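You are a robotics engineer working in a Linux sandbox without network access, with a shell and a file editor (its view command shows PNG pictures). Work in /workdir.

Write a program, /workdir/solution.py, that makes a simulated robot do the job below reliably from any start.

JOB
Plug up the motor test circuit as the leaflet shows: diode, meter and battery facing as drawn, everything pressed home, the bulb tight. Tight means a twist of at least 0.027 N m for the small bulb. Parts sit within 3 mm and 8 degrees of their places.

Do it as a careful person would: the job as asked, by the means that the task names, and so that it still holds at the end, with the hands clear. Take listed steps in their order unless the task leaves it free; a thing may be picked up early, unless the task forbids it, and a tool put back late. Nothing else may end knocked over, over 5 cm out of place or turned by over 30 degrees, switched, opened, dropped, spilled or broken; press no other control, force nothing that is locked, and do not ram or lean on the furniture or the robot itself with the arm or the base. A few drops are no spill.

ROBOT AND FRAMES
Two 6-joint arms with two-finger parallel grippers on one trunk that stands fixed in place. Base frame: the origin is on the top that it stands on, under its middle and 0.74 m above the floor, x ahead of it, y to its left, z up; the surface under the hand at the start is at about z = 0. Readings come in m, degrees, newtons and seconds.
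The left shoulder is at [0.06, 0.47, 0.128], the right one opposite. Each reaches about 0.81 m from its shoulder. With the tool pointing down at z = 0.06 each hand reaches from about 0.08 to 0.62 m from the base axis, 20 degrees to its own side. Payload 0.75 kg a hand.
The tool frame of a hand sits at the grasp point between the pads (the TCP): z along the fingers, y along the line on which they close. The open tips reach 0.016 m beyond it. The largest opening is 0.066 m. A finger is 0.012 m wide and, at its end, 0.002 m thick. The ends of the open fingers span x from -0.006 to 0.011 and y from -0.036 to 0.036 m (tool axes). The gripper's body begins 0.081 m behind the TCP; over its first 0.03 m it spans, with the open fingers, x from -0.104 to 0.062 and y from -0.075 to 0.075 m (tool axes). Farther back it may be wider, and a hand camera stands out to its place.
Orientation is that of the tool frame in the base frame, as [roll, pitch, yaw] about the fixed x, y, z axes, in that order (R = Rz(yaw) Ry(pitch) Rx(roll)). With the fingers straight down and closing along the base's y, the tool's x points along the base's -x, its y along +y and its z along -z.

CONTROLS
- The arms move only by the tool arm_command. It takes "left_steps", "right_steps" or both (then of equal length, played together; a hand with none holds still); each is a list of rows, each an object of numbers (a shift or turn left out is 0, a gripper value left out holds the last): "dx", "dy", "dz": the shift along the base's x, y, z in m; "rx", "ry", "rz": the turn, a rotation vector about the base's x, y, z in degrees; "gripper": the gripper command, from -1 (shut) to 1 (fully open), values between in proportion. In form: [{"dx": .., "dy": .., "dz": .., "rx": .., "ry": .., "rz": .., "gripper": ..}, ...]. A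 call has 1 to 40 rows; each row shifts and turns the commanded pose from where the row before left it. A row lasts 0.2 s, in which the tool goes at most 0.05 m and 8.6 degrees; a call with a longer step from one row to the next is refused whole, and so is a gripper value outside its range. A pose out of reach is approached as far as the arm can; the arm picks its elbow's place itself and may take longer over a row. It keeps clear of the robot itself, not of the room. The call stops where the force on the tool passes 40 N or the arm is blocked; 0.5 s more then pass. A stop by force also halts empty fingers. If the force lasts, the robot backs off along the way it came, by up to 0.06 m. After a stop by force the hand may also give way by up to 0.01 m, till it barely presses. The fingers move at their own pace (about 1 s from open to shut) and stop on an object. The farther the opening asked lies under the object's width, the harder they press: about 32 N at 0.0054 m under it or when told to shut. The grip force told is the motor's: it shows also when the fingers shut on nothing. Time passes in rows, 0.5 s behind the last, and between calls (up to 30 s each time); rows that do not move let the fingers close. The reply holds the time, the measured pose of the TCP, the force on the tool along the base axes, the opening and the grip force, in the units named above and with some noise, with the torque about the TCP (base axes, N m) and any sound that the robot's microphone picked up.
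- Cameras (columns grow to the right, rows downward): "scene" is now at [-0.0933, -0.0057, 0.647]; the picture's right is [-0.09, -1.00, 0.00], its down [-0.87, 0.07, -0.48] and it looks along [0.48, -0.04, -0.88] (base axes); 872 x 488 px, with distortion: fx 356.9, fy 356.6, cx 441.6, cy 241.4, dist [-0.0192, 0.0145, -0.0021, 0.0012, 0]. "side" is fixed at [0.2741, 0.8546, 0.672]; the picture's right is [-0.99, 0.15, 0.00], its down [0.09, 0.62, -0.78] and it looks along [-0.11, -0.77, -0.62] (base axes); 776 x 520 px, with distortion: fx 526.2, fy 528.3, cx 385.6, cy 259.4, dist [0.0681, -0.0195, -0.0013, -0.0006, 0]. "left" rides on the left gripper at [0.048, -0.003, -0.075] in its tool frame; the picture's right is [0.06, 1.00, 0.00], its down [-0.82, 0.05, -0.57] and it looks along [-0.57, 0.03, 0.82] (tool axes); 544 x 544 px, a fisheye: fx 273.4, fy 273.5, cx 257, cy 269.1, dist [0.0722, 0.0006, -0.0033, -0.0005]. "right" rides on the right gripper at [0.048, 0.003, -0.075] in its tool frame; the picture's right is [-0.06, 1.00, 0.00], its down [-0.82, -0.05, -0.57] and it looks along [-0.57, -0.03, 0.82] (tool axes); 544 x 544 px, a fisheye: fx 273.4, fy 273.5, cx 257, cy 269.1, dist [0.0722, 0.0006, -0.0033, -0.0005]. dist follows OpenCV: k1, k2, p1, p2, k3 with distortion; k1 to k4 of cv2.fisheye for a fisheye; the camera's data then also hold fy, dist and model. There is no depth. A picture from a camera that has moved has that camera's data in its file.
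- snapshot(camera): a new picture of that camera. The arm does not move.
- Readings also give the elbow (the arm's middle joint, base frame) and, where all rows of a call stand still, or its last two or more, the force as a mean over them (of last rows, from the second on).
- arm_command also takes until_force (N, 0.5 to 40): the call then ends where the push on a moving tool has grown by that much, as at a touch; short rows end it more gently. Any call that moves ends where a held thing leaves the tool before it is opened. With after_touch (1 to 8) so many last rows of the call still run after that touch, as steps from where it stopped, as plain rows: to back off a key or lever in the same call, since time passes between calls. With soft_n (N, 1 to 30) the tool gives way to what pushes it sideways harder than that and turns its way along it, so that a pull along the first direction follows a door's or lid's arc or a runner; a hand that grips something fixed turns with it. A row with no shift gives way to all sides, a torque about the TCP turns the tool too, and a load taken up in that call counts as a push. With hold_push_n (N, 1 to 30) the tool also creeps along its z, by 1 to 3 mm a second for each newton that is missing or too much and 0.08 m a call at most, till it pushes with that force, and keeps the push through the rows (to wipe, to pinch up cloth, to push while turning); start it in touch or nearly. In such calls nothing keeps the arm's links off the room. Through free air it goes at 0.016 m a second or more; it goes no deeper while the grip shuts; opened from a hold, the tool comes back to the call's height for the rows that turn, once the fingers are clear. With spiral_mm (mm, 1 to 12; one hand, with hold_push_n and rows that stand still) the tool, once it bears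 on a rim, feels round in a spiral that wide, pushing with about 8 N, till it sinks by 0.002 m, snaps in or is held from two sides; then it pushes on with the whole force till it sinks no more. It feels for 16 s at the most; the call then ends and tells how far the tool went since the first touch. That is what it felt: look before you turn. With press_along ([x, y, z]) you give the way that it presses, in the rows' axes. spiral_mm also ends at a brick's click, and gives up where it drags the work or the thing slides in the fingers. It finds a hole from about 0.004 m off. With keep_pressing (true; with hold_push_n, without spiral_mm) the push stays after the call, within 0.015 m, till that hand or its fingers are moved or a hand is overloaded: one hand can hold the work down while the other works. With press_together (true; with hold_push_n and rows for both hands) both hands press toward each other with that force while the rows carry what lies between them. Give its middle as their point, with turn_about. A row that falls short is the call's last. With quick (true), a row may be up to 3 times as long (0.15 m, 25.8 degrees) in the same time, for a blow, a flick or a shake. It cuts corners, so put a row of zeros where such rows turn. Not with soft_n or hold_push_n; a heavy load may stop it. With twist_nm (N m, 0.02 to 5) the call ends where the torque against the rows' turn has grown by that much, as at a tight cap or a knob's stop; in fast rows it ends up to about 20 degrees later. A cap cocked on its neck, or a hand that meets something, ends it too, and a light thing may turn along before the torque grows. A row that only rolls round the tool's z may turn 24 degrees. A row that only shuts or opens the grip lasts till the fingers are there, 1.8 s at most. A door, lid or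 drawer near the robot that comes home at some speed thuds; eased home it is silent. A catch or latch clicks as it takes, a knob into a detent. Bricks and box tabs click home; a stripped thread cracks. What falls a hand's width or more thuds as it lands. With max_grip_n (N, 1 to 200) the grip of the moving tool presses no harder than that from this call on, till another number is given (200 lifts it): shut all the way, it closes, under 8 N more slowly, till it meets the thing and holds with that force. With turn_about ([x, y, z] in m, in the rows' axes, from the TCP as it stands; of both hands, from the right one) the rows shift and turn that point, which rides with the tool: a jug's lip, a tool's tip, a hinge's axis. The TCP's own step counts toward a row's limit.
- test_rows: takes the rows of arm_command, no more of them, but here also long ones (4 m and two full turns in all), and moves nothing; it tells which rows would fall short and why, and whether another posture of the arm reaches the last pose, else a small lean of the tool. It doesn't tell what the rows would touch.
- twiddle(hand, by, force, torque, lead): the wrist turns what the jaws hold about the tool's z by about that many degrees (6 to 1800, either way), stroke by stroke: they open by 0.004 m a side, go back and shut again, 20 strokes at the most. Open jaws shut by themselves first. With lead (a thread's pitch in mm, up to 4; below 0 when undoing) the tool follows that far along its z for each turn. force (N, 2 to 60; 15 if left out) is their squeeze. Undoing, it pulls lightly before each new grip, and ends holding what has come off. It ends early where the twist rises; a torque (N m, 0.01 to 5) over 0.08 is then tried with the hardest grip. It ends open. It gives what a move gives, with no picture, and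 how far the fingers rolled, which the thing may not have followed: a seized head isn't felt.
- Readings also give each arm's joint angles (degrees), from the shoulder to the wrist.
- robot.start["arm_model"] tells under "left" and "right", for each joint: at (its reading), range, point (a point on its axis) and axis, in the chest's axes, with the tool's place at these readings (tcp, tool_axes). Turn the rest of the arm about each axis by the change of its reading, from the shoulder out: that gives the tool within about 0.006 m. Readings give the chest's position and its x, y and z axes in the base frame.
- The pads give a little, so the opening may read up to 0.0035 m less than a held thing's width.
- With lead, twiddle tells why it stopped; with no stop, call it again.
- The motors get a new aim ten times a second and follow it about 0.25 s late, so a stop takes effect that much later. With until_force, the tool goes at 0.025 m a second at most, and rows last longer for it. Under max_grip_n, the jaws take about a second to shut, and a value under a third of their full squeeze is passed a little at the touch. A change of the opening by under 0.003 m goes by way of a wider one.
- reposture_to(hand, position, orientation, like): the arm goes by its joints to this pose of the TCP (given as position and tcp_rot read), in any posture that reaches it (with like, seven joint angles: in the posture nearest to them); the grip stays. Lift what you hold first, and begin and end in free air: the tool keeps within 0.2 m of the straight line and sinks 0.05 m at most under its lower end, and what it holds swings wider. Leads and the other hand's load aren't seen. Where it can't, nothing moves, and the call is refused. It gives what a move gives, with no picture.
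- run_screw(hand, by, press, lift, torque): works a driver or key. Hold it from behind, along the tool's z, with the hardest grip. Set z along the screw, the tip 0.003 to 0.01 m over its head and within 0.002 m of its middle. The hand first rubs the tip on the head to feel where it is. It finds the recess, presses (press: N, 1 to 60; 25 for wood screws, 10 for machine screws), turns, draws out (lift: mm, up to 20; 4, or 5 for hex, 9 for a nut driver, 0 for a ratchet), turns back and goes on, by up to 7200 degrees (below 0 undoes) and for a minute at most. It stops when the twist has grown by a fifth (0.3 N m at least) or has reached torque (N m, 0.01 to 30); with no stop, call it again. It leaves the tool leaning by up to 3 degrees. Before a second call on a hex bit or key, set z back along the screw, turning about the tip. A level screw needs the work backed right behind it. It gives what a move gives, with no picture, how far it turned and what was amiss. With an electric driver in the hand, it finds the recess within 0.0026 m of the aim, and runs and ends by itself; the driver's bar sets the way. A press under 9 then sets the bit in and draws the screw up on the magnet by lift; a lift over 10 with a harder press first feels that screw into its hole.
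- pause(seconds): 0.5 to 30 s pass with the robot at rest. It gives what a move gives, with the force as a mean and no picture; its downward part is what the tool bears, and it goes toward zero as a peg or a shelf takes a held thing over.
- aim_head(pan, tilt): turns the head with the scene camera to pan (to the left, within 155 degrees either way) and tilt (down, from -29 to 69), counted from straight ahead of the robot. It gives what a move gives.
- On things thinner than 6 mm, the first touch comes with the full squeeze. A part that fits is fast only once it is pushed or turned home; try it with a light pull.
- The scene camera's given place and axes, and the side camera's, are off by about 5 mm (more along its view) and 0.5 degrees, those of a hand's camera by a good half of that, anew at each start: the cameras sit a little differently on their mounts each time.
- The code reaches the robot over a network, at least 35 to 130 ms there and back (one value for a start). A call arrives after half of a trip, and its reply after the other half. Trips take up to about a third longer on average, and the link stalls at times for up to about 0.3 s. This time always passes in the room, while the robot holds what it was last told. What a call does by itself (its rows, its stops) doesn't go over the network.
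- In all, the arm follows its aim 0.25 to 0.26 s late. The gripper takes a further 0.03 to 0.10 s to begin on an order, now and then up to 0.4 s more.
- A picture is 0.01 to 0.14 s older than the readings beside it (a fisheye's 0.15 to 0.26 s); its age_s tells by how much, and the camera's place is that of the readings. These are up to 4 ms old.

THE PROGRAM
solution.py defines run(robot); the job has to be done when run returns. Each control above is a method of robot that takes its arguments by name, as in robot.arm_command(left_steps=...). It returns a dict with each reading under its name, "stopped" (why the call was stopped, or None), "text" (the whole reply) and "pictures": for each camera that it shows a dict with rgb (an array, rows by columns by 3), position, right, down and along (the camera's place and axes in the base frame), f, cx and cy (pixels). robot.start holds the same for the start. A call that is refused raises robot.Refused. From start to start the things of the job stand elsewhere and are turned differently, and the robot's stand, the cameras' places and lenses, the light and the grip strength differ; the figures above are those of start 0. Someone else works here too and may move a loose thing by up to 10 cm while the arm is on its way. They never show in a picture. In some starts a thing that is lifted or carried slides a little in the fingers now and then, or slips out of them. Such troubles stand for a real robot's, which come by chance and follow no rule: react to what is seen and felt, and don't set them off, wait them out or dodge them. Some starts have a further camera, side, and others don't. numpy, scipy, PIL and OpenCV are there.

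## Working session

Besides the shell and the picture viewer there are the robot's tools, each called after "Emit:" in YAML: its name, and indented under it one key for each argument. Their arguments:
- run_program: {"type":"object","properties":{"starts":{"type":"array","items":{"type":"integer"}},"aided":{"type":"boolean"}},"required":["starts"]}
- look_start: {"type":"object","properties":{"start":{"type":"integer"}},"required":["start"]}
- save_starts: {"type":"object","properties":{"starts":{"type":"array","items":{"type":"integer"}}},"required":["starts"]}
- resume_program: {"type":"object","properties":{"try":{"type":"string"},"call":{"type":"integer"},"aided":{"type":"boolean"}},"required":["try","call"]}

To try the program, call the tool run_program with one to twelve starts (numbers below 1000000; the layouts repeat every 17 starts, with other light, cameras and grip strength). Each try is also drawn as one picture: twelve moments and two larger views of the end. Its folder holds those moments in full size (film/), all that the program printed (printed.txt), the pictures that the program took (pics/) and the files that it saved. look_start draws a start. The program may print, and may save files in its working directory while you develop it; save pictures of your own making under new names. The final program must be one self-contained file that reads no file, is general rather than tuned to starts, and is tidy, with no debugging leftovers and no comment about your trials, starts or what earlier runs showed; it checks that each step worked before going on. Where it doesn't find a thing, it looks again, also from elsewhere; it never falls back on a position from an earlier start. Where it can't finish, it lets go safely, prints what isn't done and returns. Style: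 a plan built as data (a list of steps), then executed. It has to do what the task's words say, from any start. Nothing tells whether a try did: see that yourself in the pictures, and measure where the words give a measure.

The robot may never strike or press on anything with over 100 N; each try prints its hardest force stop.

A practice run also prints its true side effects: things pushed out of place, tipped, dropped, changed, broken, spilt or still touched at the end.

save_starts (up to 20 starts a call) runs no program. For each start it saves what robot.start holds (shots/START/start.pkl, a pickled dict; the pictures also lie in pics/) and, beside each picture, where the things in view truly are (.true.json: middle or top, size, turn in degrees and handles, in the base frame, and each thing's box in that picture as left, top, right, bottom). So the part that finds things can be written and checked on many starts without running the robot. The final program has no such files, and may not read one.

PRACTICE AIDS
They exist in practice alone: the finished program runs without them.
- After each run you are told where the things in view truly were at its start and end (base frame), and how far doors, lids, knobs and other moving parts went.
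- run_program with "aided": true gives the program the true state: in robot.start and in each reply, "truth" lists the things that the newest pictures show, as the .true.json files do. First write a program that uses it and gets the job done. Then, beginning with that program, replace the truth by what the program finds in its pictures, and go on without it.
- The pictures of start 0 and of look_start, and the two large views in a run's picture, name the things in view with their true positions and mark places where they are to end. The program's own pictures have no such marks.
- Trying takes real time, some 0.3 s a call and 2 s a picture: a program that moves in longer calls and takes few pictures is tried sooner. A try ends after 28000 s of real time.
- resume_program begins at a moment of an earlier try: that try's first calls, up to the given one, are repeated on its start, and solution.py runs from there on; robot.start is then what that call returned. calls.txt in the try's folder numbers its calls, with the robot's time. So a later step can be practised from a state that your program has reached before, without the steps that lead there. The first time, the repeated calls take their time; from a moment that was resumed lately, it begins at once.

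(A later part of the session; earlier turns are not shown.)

View /workdir/v/a.png

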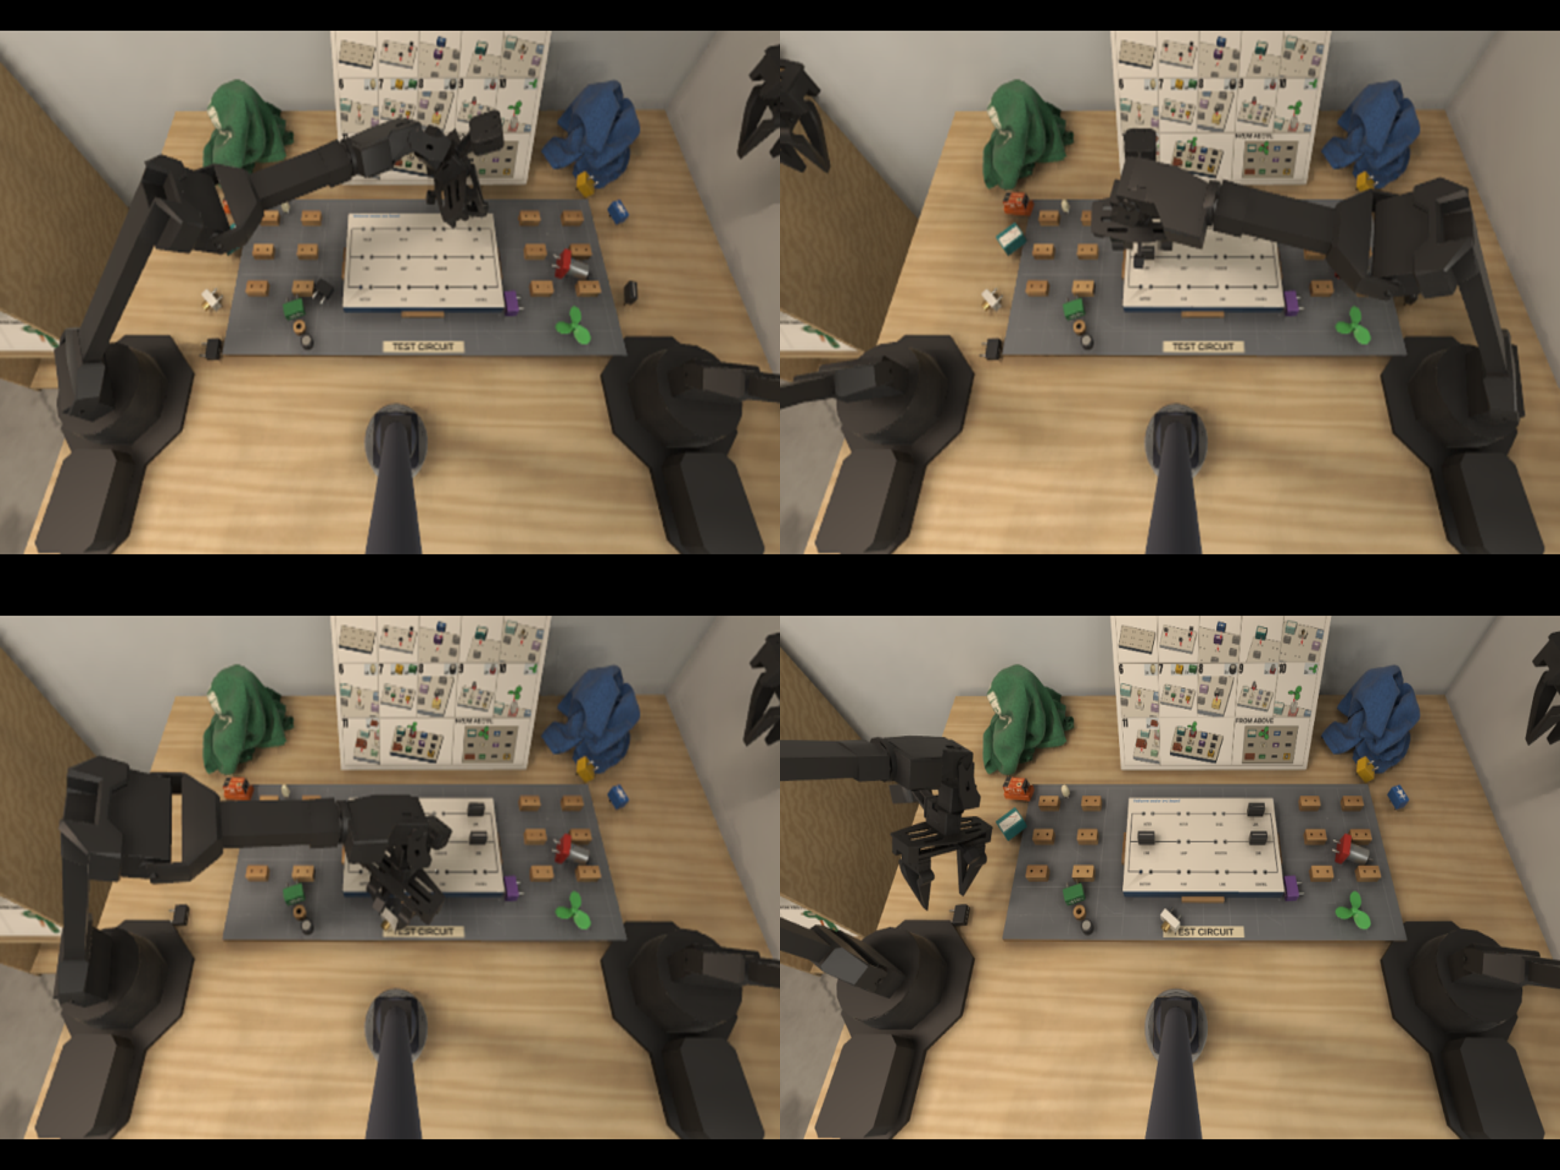

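```bash
cd /workdir/dev; wc -l src/*; cat src/10_head* src/20_body*
```

```text
   121 src/10_head.py
   197 src/20_body.py
   128 src/30_parts.py
    37 src/35_hand.py
   458 src/40_vision.py
   261 src/50_arm.py
   146 src/55_calib.py
    50 src/58_survey.py
   153 src/60_space.py
   230 src/70_grasp.py
   148 src/75_scout.py
   389 src/80_job.py
    70 src/90_plan.py
  2388 total
"""Plugs up the motor test circuit in the order of its leaflet.

The arms are first calibrated against the sockets of the board.  Each part is then found by
its colour, measured by fitting its model to pictures of the hand cameras, picked up, passed
from hand to hand until it is held the right way up, set in its place and pressed home.
Poses are 4 x 4 matrices in the bench frame: the table top under the middle of the board,
x ahead, y to the left, z up.  Lengths are in metres, those of the models in millimetres.
"""
import copy
import itertools
from contextlib import contextmanager, suppress
from dataclasses import dataclass, field, replace
from functools import cache, cached_property

import cv2
import numpy as np
from scipy.ndimage import gaussian_filter
from scipy.optimize import least_squares
from scipy.spatial import ConvexHull
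from scipy.spatial.transform import Rotation

MM = 0.001
DEG = np.pi / 180
HANDS = ("left", "right")
OTHER = {"left": "right", "right": "left"}
X, Y, Z = np.eye(3)
inverse = np.linalg.inv


class Setback(Exception):
    """Something did not go as meant; the step can be begun again."""


# ---------------------------------------------------------------- poses

def turn(vector):
    return cv2.Rodrigues(np.asarray(vector, float))[0]


def turn_vector(rotation):
    return Rotation.from_matrix(rotation[:3, :3]).as_rotvec()


def pose(rotation=np.eye(3), place=(0, 0, 0)):
    matrix = np.eye(4)
    matrix[:3, :3], matrix[:3, 3] = rotation, place
    return matrix


def shift(places):
    matrices = np.zeros(np.shape(places)[:-1] + (4, 4)) + np.eye(4)
    matrices[..., :3, 3] = places
    return matrices


def apply(matrices, points):
    origins = matrices[..., None, :3, 3] if matrices.ndim > 2 else matrices[:3, 3]
    return points @ np.swapaxes(matrices[..., :3, :3], -1, -2) + origins


def about(axis, angles):
    """The poses turned by each of the angles about the x, y or z axis."""
    matrices = np.zeros(np.shape(angles) + (4, 4)) + np.eye(4)
    i, j = (np.argmax(axis) + 1) % 3, (np.argmax(axis) + 2) % 3
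    matrices[..., i, i] = matrices[..., j, j] = np.cos(angles)
    matrices[..., j, i], matrices[..., i, j] = np.sin(angles), -np.sin(angles)
    return matrices


def products(*choices):
    """All products of one pose out of each of the choices, in their order."""
    poses = np.eye(4)[None]
    for choice in choices:
        poses = (poses[:, None] @ np.reshape(choice, (1, -1, 4, 4))).reshape(-1, 4, 4)
    return poses


def unit(vectors):
    return vectors / np.maximum(np.linalg.norm(vectors, axis=-1, keepdims=True), 1e-12)


def axes_from(z, y):
    """The rotation with this z axis, and its y axis as near to the given one as can be."""
    z = unit(np.asarray(z, float))
    y = unit(y - z * (y @ z))
    return np.array([np.cross(y, z), y, z]).T


def nudge(vector):
    """The pose of a shift (first three numbers) and a turn (last three)."""
    return pose(turn(vector[3:]), vector[:3])


def as_vector(matrix):
    return np.r_[matrix[:3, 3], turn_vector(matrix)]


def angle(a, b):
    return np.arccos(np.clip((np.sum(a[..., :3, :3] * b[..., :3, :3], (-2, -1)) - 1) / 2, -1, 1))


def distance(a, b):
    return np.linalg.norm(a[..., :3, 3] - b[..., :3, 3], axis=-1)


def between(a, b, share):
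    rotation = turn(share * turn_vector(b[:3, :3] @ a[:3, :3].T)) @ a[:3, :3]
    return pose(rotation, a[:3, 3] + share * (b[:3, 3] - a[:3, 3]))


def sphere(count):
    """Directions spread evenly all round."""
    z = 1 - (2 * np.arange(count) + 1) / count
    around = np.arange(count) * np.pi * (3 - np.sqrt(5))
    return np.c_[np.sqrt(1 - z * z) * np.cos(around), np.sqrt(1 - z * z) * np.sin(around), z]


def lattice(*axes):
    return np.stack(np.meshgrid(*axes, indexing="ij"), -1).reshape(-1, len(axes))


# ---------------------------------------------------------------- solid models

@dataclass
class Piece:
    """A convex solid: a stack of rings of corners, anticlockwise and from the bottom up."""
    rings: np.ndarray
    colour: str = ""
    bevel: float = 0.0


def stack(*floors, colour="", bevel=0.0):
    rings = [[(x, y, z) for x, y in outline] for outline, z in floors]
    return Piece(np.array(rings, float) * MM, colour, bevel * MM)


def prism(outline, bottom, top, colour="", bevel=0.0):
    return stack((outline, bottom), (outline, top), colour=colour, bevel=bevel)


def rectangle(length, width, x=0.0, y=0.0):
    return [(x + i * length / 2, y + j * width / 2) for i, j in ((-1, -1), (1, -1), (1, 1), (-1, 1))]


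def box(length, width, bottom, top, colour="", x=0.0, y=0.0, bevel=0.0):
    return prism(rectangle(length, width, x, y), bottom, top, colour, bevel)


def lathe(profile, colour="", x=0.0, y=0.0, sides=16):
    around = (np.arange(sides) + 0.5) * 2 * np.pi / sides
    rings = [np.c_[x + r * np.cos(around), y + r * np.sin(around), np.full(sides, z)] for r, z in profile]
    return Piece(np.array(rings) * MM, colour)


def mark(outline, level, colour="white"):
    return prism(outline, level, level + 0.1, colour)


def moved(piece, matrix):
    return Piece(apply(matrix, piece.rings), piece.colour, piece.bevel)


SIGHTS = sphere(300)


class Solid:
    """A union of convex pieces, given by the planes of their faces and each piece's first face."""

    def __init__(self, normals, levels, firsts):
        self.normals, self.levels, self.firsts = normals, levels, firsts

    def gaps(self, points):
        """How far the points lie outside the solid; below zero inside."""
        heights = self.normals @ points.reshape(-1, 3).T - self.levels[:, None]
        tops = [heights[a:b].max(0) for a, b in zip(self.firsts, [*self.firsts[1:], None])]
        return np.min(tops, 0).reshape(points.shape[:-1])

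    def hits(self, eye, points, margin=0.0):
        """Where the rays from the eye enter each piece, as a share of the way to the points."""
        slopes = (points - eye) @ self.normals.T
        shares = (self.levels + margin - self.normals @ eye) / np.where(slopes == 0, 1e-12, slopes)
        enter = np.maximum.reduceat(np.where(slopes < 0, shares, -np.inf), self.firsts, axis=-1)
        leave = np.minimum.reduceat(np.where(slopes >= 0, shares, np.inf), self.firsts, axis=-1)
        return np.where((enter < leave) & (leave > 0), enter, np.inf)

    def at(self, place):
        normals = self.normals @ place[:3, :3].T
        return Solid(normals, self.levels + normals @ place[:3, 3], self.firsts)

    def only(self, keep):
        counts = np.diff([*self.firsts, len(self.levels)])
        faces = np.repeat(keep, counts)
        return Solid(self.normals[faces], self.levels[faces], np.cumsum(counts[keep]) - counts[keep])

    def near(self, point, radius):
        """Those of the pieces that come within the radius of the point, and at least one."""
        gaps = np.maximum.reduceat(self.normals @ point - self.levels, self.firsts)
        return self.only(gaps <= max(radius, gaps.min()))

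    def beside(self, point):
        """The pieces round the point that are neither under it nor over it."""
        return self.only(np.isinf(self.hits(point + Z, point[None])[0])).near(point, 0.08)


def joined(solids):
    starts = np.cumsum([0] + [len(solid.levels) for solid in solids])
    return Solid(np.vstack([solid.normals for solid in solids]), np.hstack([solid.levels for solid in solids]),
                 np.hstack([solid.firsts + start for solid, start in zip(solids, starts)]))


class Body(Solid):
    """A solid with colours, and with points strewn over its edges and faces."""

    def __init__(self, *pieces, spacing=1.5 * MM):
        self.pieces, self.spacing = pieces, spacing
        self.faces = [(index, corners) for index, piece in enumerate(pieces) for corners in self.facets(piece)]
        normals = unit(np.array([np.cross(c, np.roll(c, -1, 0)).sum(0) for _, c in self.faces]))
        super().__init__(normals, np.array([np.max(c @ n) for (_, c), n in zip(self.faces, normals)]),
                         np.searchsorted([index for index, _ in self.faces], np.arange(len(pieces))))
        self.corners = np.vstack([piece.rings.reshape(-1, 3) for piece in pieces])
        self.colours = np.array([piece.colour for piece in pieces] + [""])
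        self.bevels = np.array([piece.bevel for piece in pieces])
        self.middle = (self.corners.min(0) + self.corners.max(0)) / 2
        self.radius = np.linalg.norm(self.corners - self.middle, axis=1).max()

    @staticmethod
    def facets(piece):
        rings = piece.rings
        yield rings[0, ::-1]
        yield rings[-1]
        for low, high in zip(rings, rings[1:]):
            for i in range(len(low)):
                yield np.array([low[i - 1], low[i], high[i], high[i - 1]])

    def first_piece(self, eye, points):
        """The piece that the eye sees in the direction of each point, or -1."""
        shares = self.hits(eye, points)
        return np.where(np.isfinite(shares.min(-1)), shares.argmin(-1), -1)

    @cached_property
    def cloud(self):
        """Points all over the body, to test it against other solids."""
        return np.vstack([self.corners, self.edges[0], self.skin[0]])

    @cached_property
    def edges(self):
        """Points on the edges: place, direction, the two faces' normals, piece and length."""
        waiting, rows = {}, []
        for (index, corners), normal in zip(self.faces, self.normals):
            for a, b in zip(corners, np.roll(corners, -1, 0)):
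                other = waiting.pop((index, b.tobytes(), a.tobytes()), None)
                length = np.linalg.norm(b - a)
                if other is None:
                    waiting[index, a.tobytes(), b.tobytes()] = normal
                elif length > 0.3 * MM:
                    count = max(1, round(length / self.spacing))
                    rows += [np.r_[a + (b - a) * (i + 0.5) / count, (b - a) / length, normal, other, index,
                                   length / count] for i in range(count)]
        rows = np.array(rows)
        return rows[:, 0:3], rows[:, 3:6], rows[:, 6:9], rows[:, 9:12], rows[:, 12].astype(int), rows[:, 13]

    def outline(self, eye):
        """The edges seen from the eye: points, outward directions, whether on a rim, lengths, colours."""
        points, along, first, second, piece, length = self.edges
        sight = unit(points - eye)
        facing = np.sum(first * sight, 1), np.sum(second * sight, 1)
        rim = (facing[0] < 0) != (facing[1] < 0)
        fold = (np.maximum(*facing) < -0.12) & (np.sum(first * second, 1) < 0.6)
        across = np.cross(along, sight)
        slant = np.linalg.norm(across, axis=1)
        keep = (rim | fold) & (slant > 0.3)
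        points, piece, rim, ridge, length = (a[keep] for a in (points, piece, rim, first + second, length * slant))
        out = unit(across[keep] * np.sum(across[keep] * ridge, 1, keepdims=True))
        bevel = self.bevels[piece, None]
        points = points + bevel * (np.where(rim[:, None], out, unit(ridge)) - 1.25 * ridge)
        inner, outer = (self.first_piece(eye, points + side * out) for side in (-0.45 * MM, 0.45 * MM + bevel))
        keep = (inner == piece) & np.where(rim, self.colours[outer] != self.colours[piece], outer == piece)
        return points[keep], out[keep], rim[keep], length[keep] / MM, self.colours[piece[keep]]

    @cached_property
    def skin(self):
        """Points on the open faces: place, normal, piece and area."""
        rows = []
        for index, piece in enumerate(self.pieces):
            fans = [(c[0], c[i], c[i + 1]) for j, c in self.faces if j == index for i in range(1, len(c) - 1)]
            a, b, c = np.array(fans).transpose(1, 0, 2)
            normals = np.cross(b - a, c - a)
            areas = np.linalg.norm(normals, axis=1) / 2
            count = int(np.clip(areas.sum() / (2 * self.spacing) ** 2, 24, 320))
            k = np.arange(count) + 0.5
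            fan = np.searchsorted(np.cumsum(areas), k * areas.sum() / count)
            u, v = k * 0.754878 % 1, k * 0.569840 % 1
            u, v = np.where(u + v > 1, [1 - u, 1 - v], [u, v])[..., None]
            places = a[fan] + u * (b - a)[fan] + v * (c - a)[fan]
            rows.append(np.c_[places, unit(normals[fan]), np.full(count, index), np.full(count, areas.sum() / count)])
        rows = np.vstack(rows)
        rows = rows[self.gaps(rows[:, :3] + 0.05 * MM * rows[:, 3:6]) > 0]
        return rows[:, 0:3], rows[:, 3:6], rows[:, 6].astype(int), rows[:, 7]

    @cached_property
    def exposure(self):
        """For each of the SIGHTS, the area that each point of the skin shows."""
        places, normals, _, areas = self.skin
        free = [self.hits(self.middle + 0.15 * d, places + 0.05 * MM * normals).min(1) > 0.9999 for d in SIGHTS]
        return (np.maximum(SIGHTS @ normals.T, 0) * areas / MM ** 2 * free).astype(np.float32)

    @cached_property
    def sketches(self):
        """For each of the SIGHTS, some points of the outline with outward directions and weights."""
        rows = []
        for direction in SIGHTS:
            points, out, rim, length, colour = self.outline(self.middle + 0.15 * direction)
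            weight = np.cumsum(length * np.where(rim, 1, 0.5) * np.where(colour == "steel", 0.7, 1))
            chosen = np.searchsorted(weight, (np.arange(80) + 0.5) * weight[-1] / 80)
            rows.append(np.c_[points[chosen], out[chosen], np.full(80, weight[-1] / 80)])
        return np.float32(rows)
```

```bash
cd /workdir/dev; cat src/50_arm*
```

```text
# ---------------------------------------------------------------- the arms

UPPER_ARM, FOREARM, WRIST, BEND = 0.30585, 0.3, 0.1999, 11.227 * DEG
ELBOW_RADIUS, WRIST_RADIUS = 62 * MM, 35 * MM
LOWEST = np.array([-170, -95, 28, -168, 15, -168]) * DEG
HIGHEST = np.array([170, 67, 160, 168, 120, 168]) * DEG
# How far the command must lead each joint to overcome its friction; then, for each metre of
# lever that the arm's weight has on the joint, how much that lead grows and how far the joint sags.
PLAY = np.array([0.13, 0.55, 0.4, 0.12, 0.17, 0.18]) * DEG
BINDING = np.array([0, 0.9, 0, 0, 0, 0]) * DEG
SAG = np.array([0, 2.2, 1.4, 6.0, 1.15, 0]) * DEG
# How far the robot eases the command off after a push.
GIVE = 7 * MM
FULL_ROLL = 162 * DEG
STILL = [{"dx": 0}]


def given_camera(picture):
    return pose(axes_from(picture["along"], np.array(picture["down"])), picture["position"])


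class Arm:
    """The geometry of an arm with its calibration, and its state as last read."""

    def __init__(self, hand, start):
        self.hand, self.side = hand, 1 if hand == "right" else -1
        self.shoulder = np.array([0.06, -0.47 * self.side, 0.128])
        self.base, self.offsets = np.eye(4), np.zeros(6)
        self.mount = inverse(self.given_tool(start)) @ given_camera(start["pictures"][hand])
        self.eye, self.white = self.mount, np.full(3, 200.0)
        self.q = self.aim = self.solve(self.given_tool(start))
        self.load, self.grasp, self.mishaps = None, None, []
        self.read(start)

    def given_tool(self, reply):
        rotation = Rotation.from_euler("xyz", reply[self.hand + "_tcp_rot"], degrees=True)
        return pose(rotation.as_matrix(), reply[self.hand + "_position"])

    def read(self, reply):
        self.q = self.solve(self.given_tool(reply))
        self.aim = self.q + np.clip(self.aim - self.q, -self.play(self.q), self.play(self.q))
        self.opening = reply[self.hand + "_opening"]

    def links(self, q):
        """The poses of upper arm, forearm and tool in the robot's base frame."""
        q = np.moveaxis(q, -1, 0)
        upper = shift(self.shoulder) @ about(Z, self.side * q[0]) @ about(Y, q[1] + BEND)
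        fore = upper @ shift(UPPER_ARM * Z) @ about(Y, q[2] - BEND)
        wrist = fore @ shift(FOREARM * Z) @ about(Z, self.side * q[3]) @ about(Y, q[4]) @ about(Z, self.side * q[5])
        return upper, fore, wrist @ shift(WRIST * Z)

    def solve(self, tools):
        """The joint angles for these tool poses in the robot's base frame."""
        x, y, z = np.moveaxis(tools[..., :3, 3] - WRIST * tools[..., :3, 2] - self.shoulder, -1, 0)
        heading = np.arctan2(y, x)
        bend = np.arccos(np.clip((x * x + y * y + z * z - UPPER_ARM ** 2 - FOREARM ** 2) / (2 * UPPER_ARM * FOREARM), -1, 1))
        lean = np.arctan2(np.hypot(x, y), z) - np.arctan2(FOREARM * np.sin(bend), UPPER_ARM + FOREARM * np.cos(bend))
        w = about(Y, -lean - bend) @ about(Z, -heading) @ tools
        return np.stack([self.side * heading, lean - BEND, bend + BEND, self.side * np.arctan2(w[..., 1, 2], w[..., 0, 2]),
                         np.arccos(np.clip(w[..., 2, 2], -1, 1)), self.side * np.arctan2(w[..., 2, 1], -w[..., 2, 0])], -1)

    def tool_at(self, q):
        return self.base @ self.links(q + self.offsets)[2]

    def joints_for(self, tools):
        return self.solve(inverse(self.base) @ tools) - self.offsets

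    @property
    def tool(self):
        return self.tool_at(self.q)

    def elbow(self, q):
        """The middle of the elbow's bulge, which lies behind the joint."""
        heading, lean = np.moveaxis((q + self.offsets)[..., :2] * [self.side, 1], -1, 0)
        way = np.stack([np.sin(lean) * np.cos(heading), np.sin(lean) * np.sin(heading), np.cos(lean)], -1)
        return apply(self.base, self.shoulder + UPPER_ARM * np.cos(BEND) * way)

    def strain(self, tools):
        """A cost that grows as these poses near the joints' limits, the shoulder, the wall or an earlier mishap."""
        q = self.joints_for(tools)
        palm = apply(tools, PALM.corners[:24]) - apply(self.base, self.shoulder)
        shoulder = np.linalg.norm(np.maximum(palm, [-1, -1, 0.037]) - 0.037 * Z, axis=-1).min(-1) - 0.106
        wall = np.minimum(self.elbow(q)[..., 1] - ELBOW_RADIUS, (tools @ shift(-WRIST * Z))[..., 1, 3] - WRIST_RADIUS) - WALL
        room = np.minimum(q - LOWEST, HIGHEST - q) / (np.array([20, 10, 20, 20, 15, 15]) * DEG)
        room = np.concatenate([room, np.stack([shoulder, shoulder, wall - 14 * MM], -1) / 0.035], -1)
        mishaps = sum((distance(tools, tool) < 25 * MM) & (angle(tools, tool) < 25 * DEG) for tool in self.mishaps)
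        return np.where(room.min(-1) > 0, np.sum(np.maximum(1 - room, 0) ** 2, -1) + 2 * mishaps, np.inf)

    def cloud(self, q):
        """Points on the elbow, the forearm, the hand and its load at each of these joint angles."""
        _, fore, tool = (self.base @ link for link in self.links(q + self.offsets))
        points = [hand_cloud(self.opening)[::4]] + ([apply(self.load.place, self.load.kind.body.corners[::3])] if self.load else [])
        elbow = self.elbow(q)[..., None, :] + ELBOW_RADIUS * np.r_[np.eye(3), -np.eye(3)]
        return np.concatenate([elbow, apply(fore, LIMB.cloud[::2]), apply(tool, np.vstack(points))], -2)

    def solid(self, q, loaded=True):
        upper, fore, tool = (self.base @ link for link in self.links(q + self.offsets))
        load = [self.load.kind.body.at(tool @ self.load.place)] if self.load and loaded else []
        return joined([LIMB.at(upper), LIMB.at(fore), hand_solid(self.opening).at(tool), *load])

    def levers(self, q):
        _, fore, tool = self.links(q + 1e-5 * np.eye(7, 6))
        heights = tool[:, 2, 3] - 0.12 * tool[:, 2, 2] + 0.8 * fore[:, 2, 3]
        return (heights[6] - heights[:6]) / 1e-5

    def play(self, q):
        return PLAY + BINDING * np.abs(self.levers(q))

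    def command(self, aim):
        """The commanded pose under which the joints sag to the aim."""
        return self.links(aim - SAG * self.levers(aim))[2]

    def slacken(self, rise=0.0):
        """Notes that the robot has made the measured pose the commanded one, and then given way upward."""
        self.aim = self.solve(shift(rise * Z) @ self.links(self.q)[2]) + SAG * self.levers(self.q)

    def rows_to(self, aim):
        a, b = self.command(self.aim), self.command(aim)
        count = int(max(distance(a, b) / 0.049, angle(a, b) / (8.5 * DEG))) + 1
        step = np.r_[b[:3, 3] - a[:3, 3], turn_vector(b @ inverse(a)) / DEG] / count
        self.aim = aim
        return [dict(zip(("dx", "dy", "dz", "rx", "ry", "rz"), step.tolist())) for _ in range(count)]

    def rows_along(self, path):
        """Rows that take the joints along a path; each joint is led by its play."""
        rows = []
        for last, q in zip([self.q, *path], path):
            rows += self.rows_to(q + np.where(np.abs(q - last) > 0.02 * DEG, np.sign(q - last) * self.play(q), self.aim - last))
        return rows


def eased(count):
    """Shares of a way for so many rows, with a gentle start and end."""
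    steps = np.r_[0.5, np.ones(count), 0.5, 0.2]
    return np.cumsum(steps) / steps.sum()


class Rig:
    """The robot's controls, in terms of the bench frame; it counts the parts heard to snap home and not to pop out."""

    def __init__(self, robot):
        self.robot = robot
        self.arms = [Arm(hand, robot.start) for hand in HANDS]
        self.snaps = 0

    def other(self, arm):
        return self.arms[arm is self.arms[0]]

    def call(self, control, **arguments):
        try:
            reply = getattr(self.robot, control)(**arguments)
        except self.robot.Refused as refusal:
            raise Setback(f"{control} was refused: {refusal}") from refusal
        for arm in self.arms:
            arm.read(reply)
        self.snaps += reply.get("heard", "").count("snap") - reply.get("heard", "").count("pop")
        return reply

    def play(self, arm, rows, **options):
        for first in range(0, len(rows), 40):
            reply = self.call("arm_command", **{arm.hand + "_steps": rows[first:first + 40]}, **options)
            if reply["stopped"] or "out of reach" in reply["text"]:
                arm.slacken()
                raise Setback(f"the {arm.hand} arm was stopped: {reply['stopped'] or 'out of reach'}")
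        return reply

    def run_along(self, arm, path):
        rows = arm.rows_along(path)
        lead = arm.aim - path[-1]
        self.play(arm, rows)
        arm.aim = arm.q + lead

    def follow(self, arm, corners):
        """Moves the joints in straight lines through these joint angles, slowing down at each."""
        shares = np.linspace(0, 1, 9)[1:]
        fine = np.vstack([arm.q] + [a + shares[:, None] * (b - a) for a, b in zip([arm.q, *corners], corners)])
        tools = arm.tool_at(fine)
        rows = np.array([max(distance(a, b) / 0.045, angle(a, b) / (8 * DEG)) for a, b in zip(tools, tools[1:])])
        rows = np.r_[0, np.cumsum(rows + 0.3 * np.isin(np.arange(len(rows)) % 8, (0, 7)))]
        self.run_along(arm, np.array([np.interp(eased(int(rows[-1])) * rows[-1], rows, joint) for joint in fine.T]).T)

    def glide(self, arm, goal, pace=15 * MM):
        """Moves the tool in a straight line, by about the pace in each row."""
        start = arm.tool
        rows = max(distance(start, goal) / pace, angle(start, goal) / (6 * DEG))
        tools = np.array([between(start, goal, share) for share in (eased(int(rows)) if rows > 0.7 else [1])])
        path = arm.joints_for(tools)
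        if np.abs(np.diff([arm.q, *path], axis=0)).max() > 40 * DEG or path[:, 2].min() < BEND + DEG:
            raise Setback(f"the {arm.hand} arm cannot go there in a straight line")
        self.run_along(arm, path)

    def approach(self, arm, goal, way, distances=(12 * MM, 4 * MM, 0), within=MM):
        """Comes up to a pose along a direction, in stages of which each mends the error of the last."""
        stages = [(short, 0) for short in distances[:-1]] + [(distances[-1], within * k) for k in (1, 1, 1.2, 1.5, 2, 2.5)]
        for short, tolerance in stages:
            aim = shift(-short * way) @ goal
            self.glide(arm, aim, 10 * MM)
            miss = (aim - arm.tool)[:3, 3]
            if np.linalg.norm(miss - 0.55 * (miss @ way) * way) < tolerance:
                return
            if miss @ way > 8.5 * MM or np.linalg.norm(miss) > 16 * MM:
                break
        raise Setback(f"the {arm.hand} hand is held up")

    def bear_down(self, arm, push, rows=STILL * 12, **options):
        """Plays the rows while the tool is lowered until it pushes with this force."""
        reply = self.call("arm_command", **{arm.hand + "_steps": rows}, hold_push_n=push,
                          press_along=[0, 0, -1], **options)
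        arm.slacken(GIVE if reply["stopped"] else 0)
        return reply

    def feel_in(self, arm, push, depth, width):
        """Lowers a held part, feels for its hole unless it sinks by the depth, pushes it in and eases off.

        A part that bears on a rim skids as the joints give; it then starts anew, a little to the other side.
        Tells whether it felt round in vain.
        """
        top = arm.tool
        self.bear_down(arm, 2, STILL * 8)
        went = (arm.tool - top)[:3, 3]
        skid = went * [1, 1, 0] * (np.hypot(*went[:2]) > 2.2 * MM)
        if skid.any():
            self.glide(arm, shift(9 * MM * Z) @ arm.tool)
            self.approach(arm, shift(-0.5 * skid) @ top, -Z, (4 * MM, 0), 1.3 * MM)
        seek = -went[2] <= depth or skid.any()
        reply = self.bear_down(arm, push, STILL, spiral_mm=width) if seek else self.bear_down(arm, push)
        if not reply["stopped"]:
            self.call("arm_command", **{arm.hand + "_steps": STILL * 6}, soft_n=2)
            arm.slacken()
        return seek and not reply["stopped"]

    def wipe(self, arm, move):
        """Lowers the tool to a light touch and keeps that up over a level move."""
        row = dict(zip(("dx", "dy"), (move @ arm.base[:3, :2] / 8).tolist()))
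        self.bear_down(arm, 2, STILL * 10 + [row] * 8 + STILL)

    def wind(self, arm, sense, twist):
        """Rolls the wrist to its end, clockwise for sense 1; tells how far it got and whether the twist stopped it."""
        start = arm.side * arm.q[5]
        count = int((FULL_ROLL - sense * start) / (10 * DEG))
        row = dict(zip(("rx", "ry", "rz"), (10 * sense * arm.command(arm.aim)[:3, 2]).tolist()))
        reply = self.bear_down(arm, 1.5, [row] * count + STILL, twist_nm=twist)
        return arm.side * arm.q[5] - start, "torque" in (reply["stopped"] or "")

    def spread(self, arm, opening):
        rows = [{"gripper": float(np.clip(2 * opening / WIDEST - 1, -1, 1))}]
        if all(self.call("arm_command", **{arm.hand + "_steps": rows})["stopped"] for _ in range(3)):
            raise Setback(f"the {arm.hand} fingers are held up")

    def shut(self, arm, force):
        """Takes the strain off the joints, so that the hand will not creep, and shuts the fingers."""
        self.play(arm, arm.rows_to(arm.q) + [{"gripper": -1}], max_grip_n=force)

    def look(self, arm, slack=0.7 * MM):
        """A view from the camera of this hand."""
        picture = self.robot.snapshot(camera=arm.hand)["pictures"][arm.hand]
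        other = self.other(arm)
        blockers = [finger_solid(arm.opening).at(arm.tool), other.solid(other.q, loaded=False)]
        return View(picture, arm.tool @ arm.eye, arm.white, blockers, slack)
```

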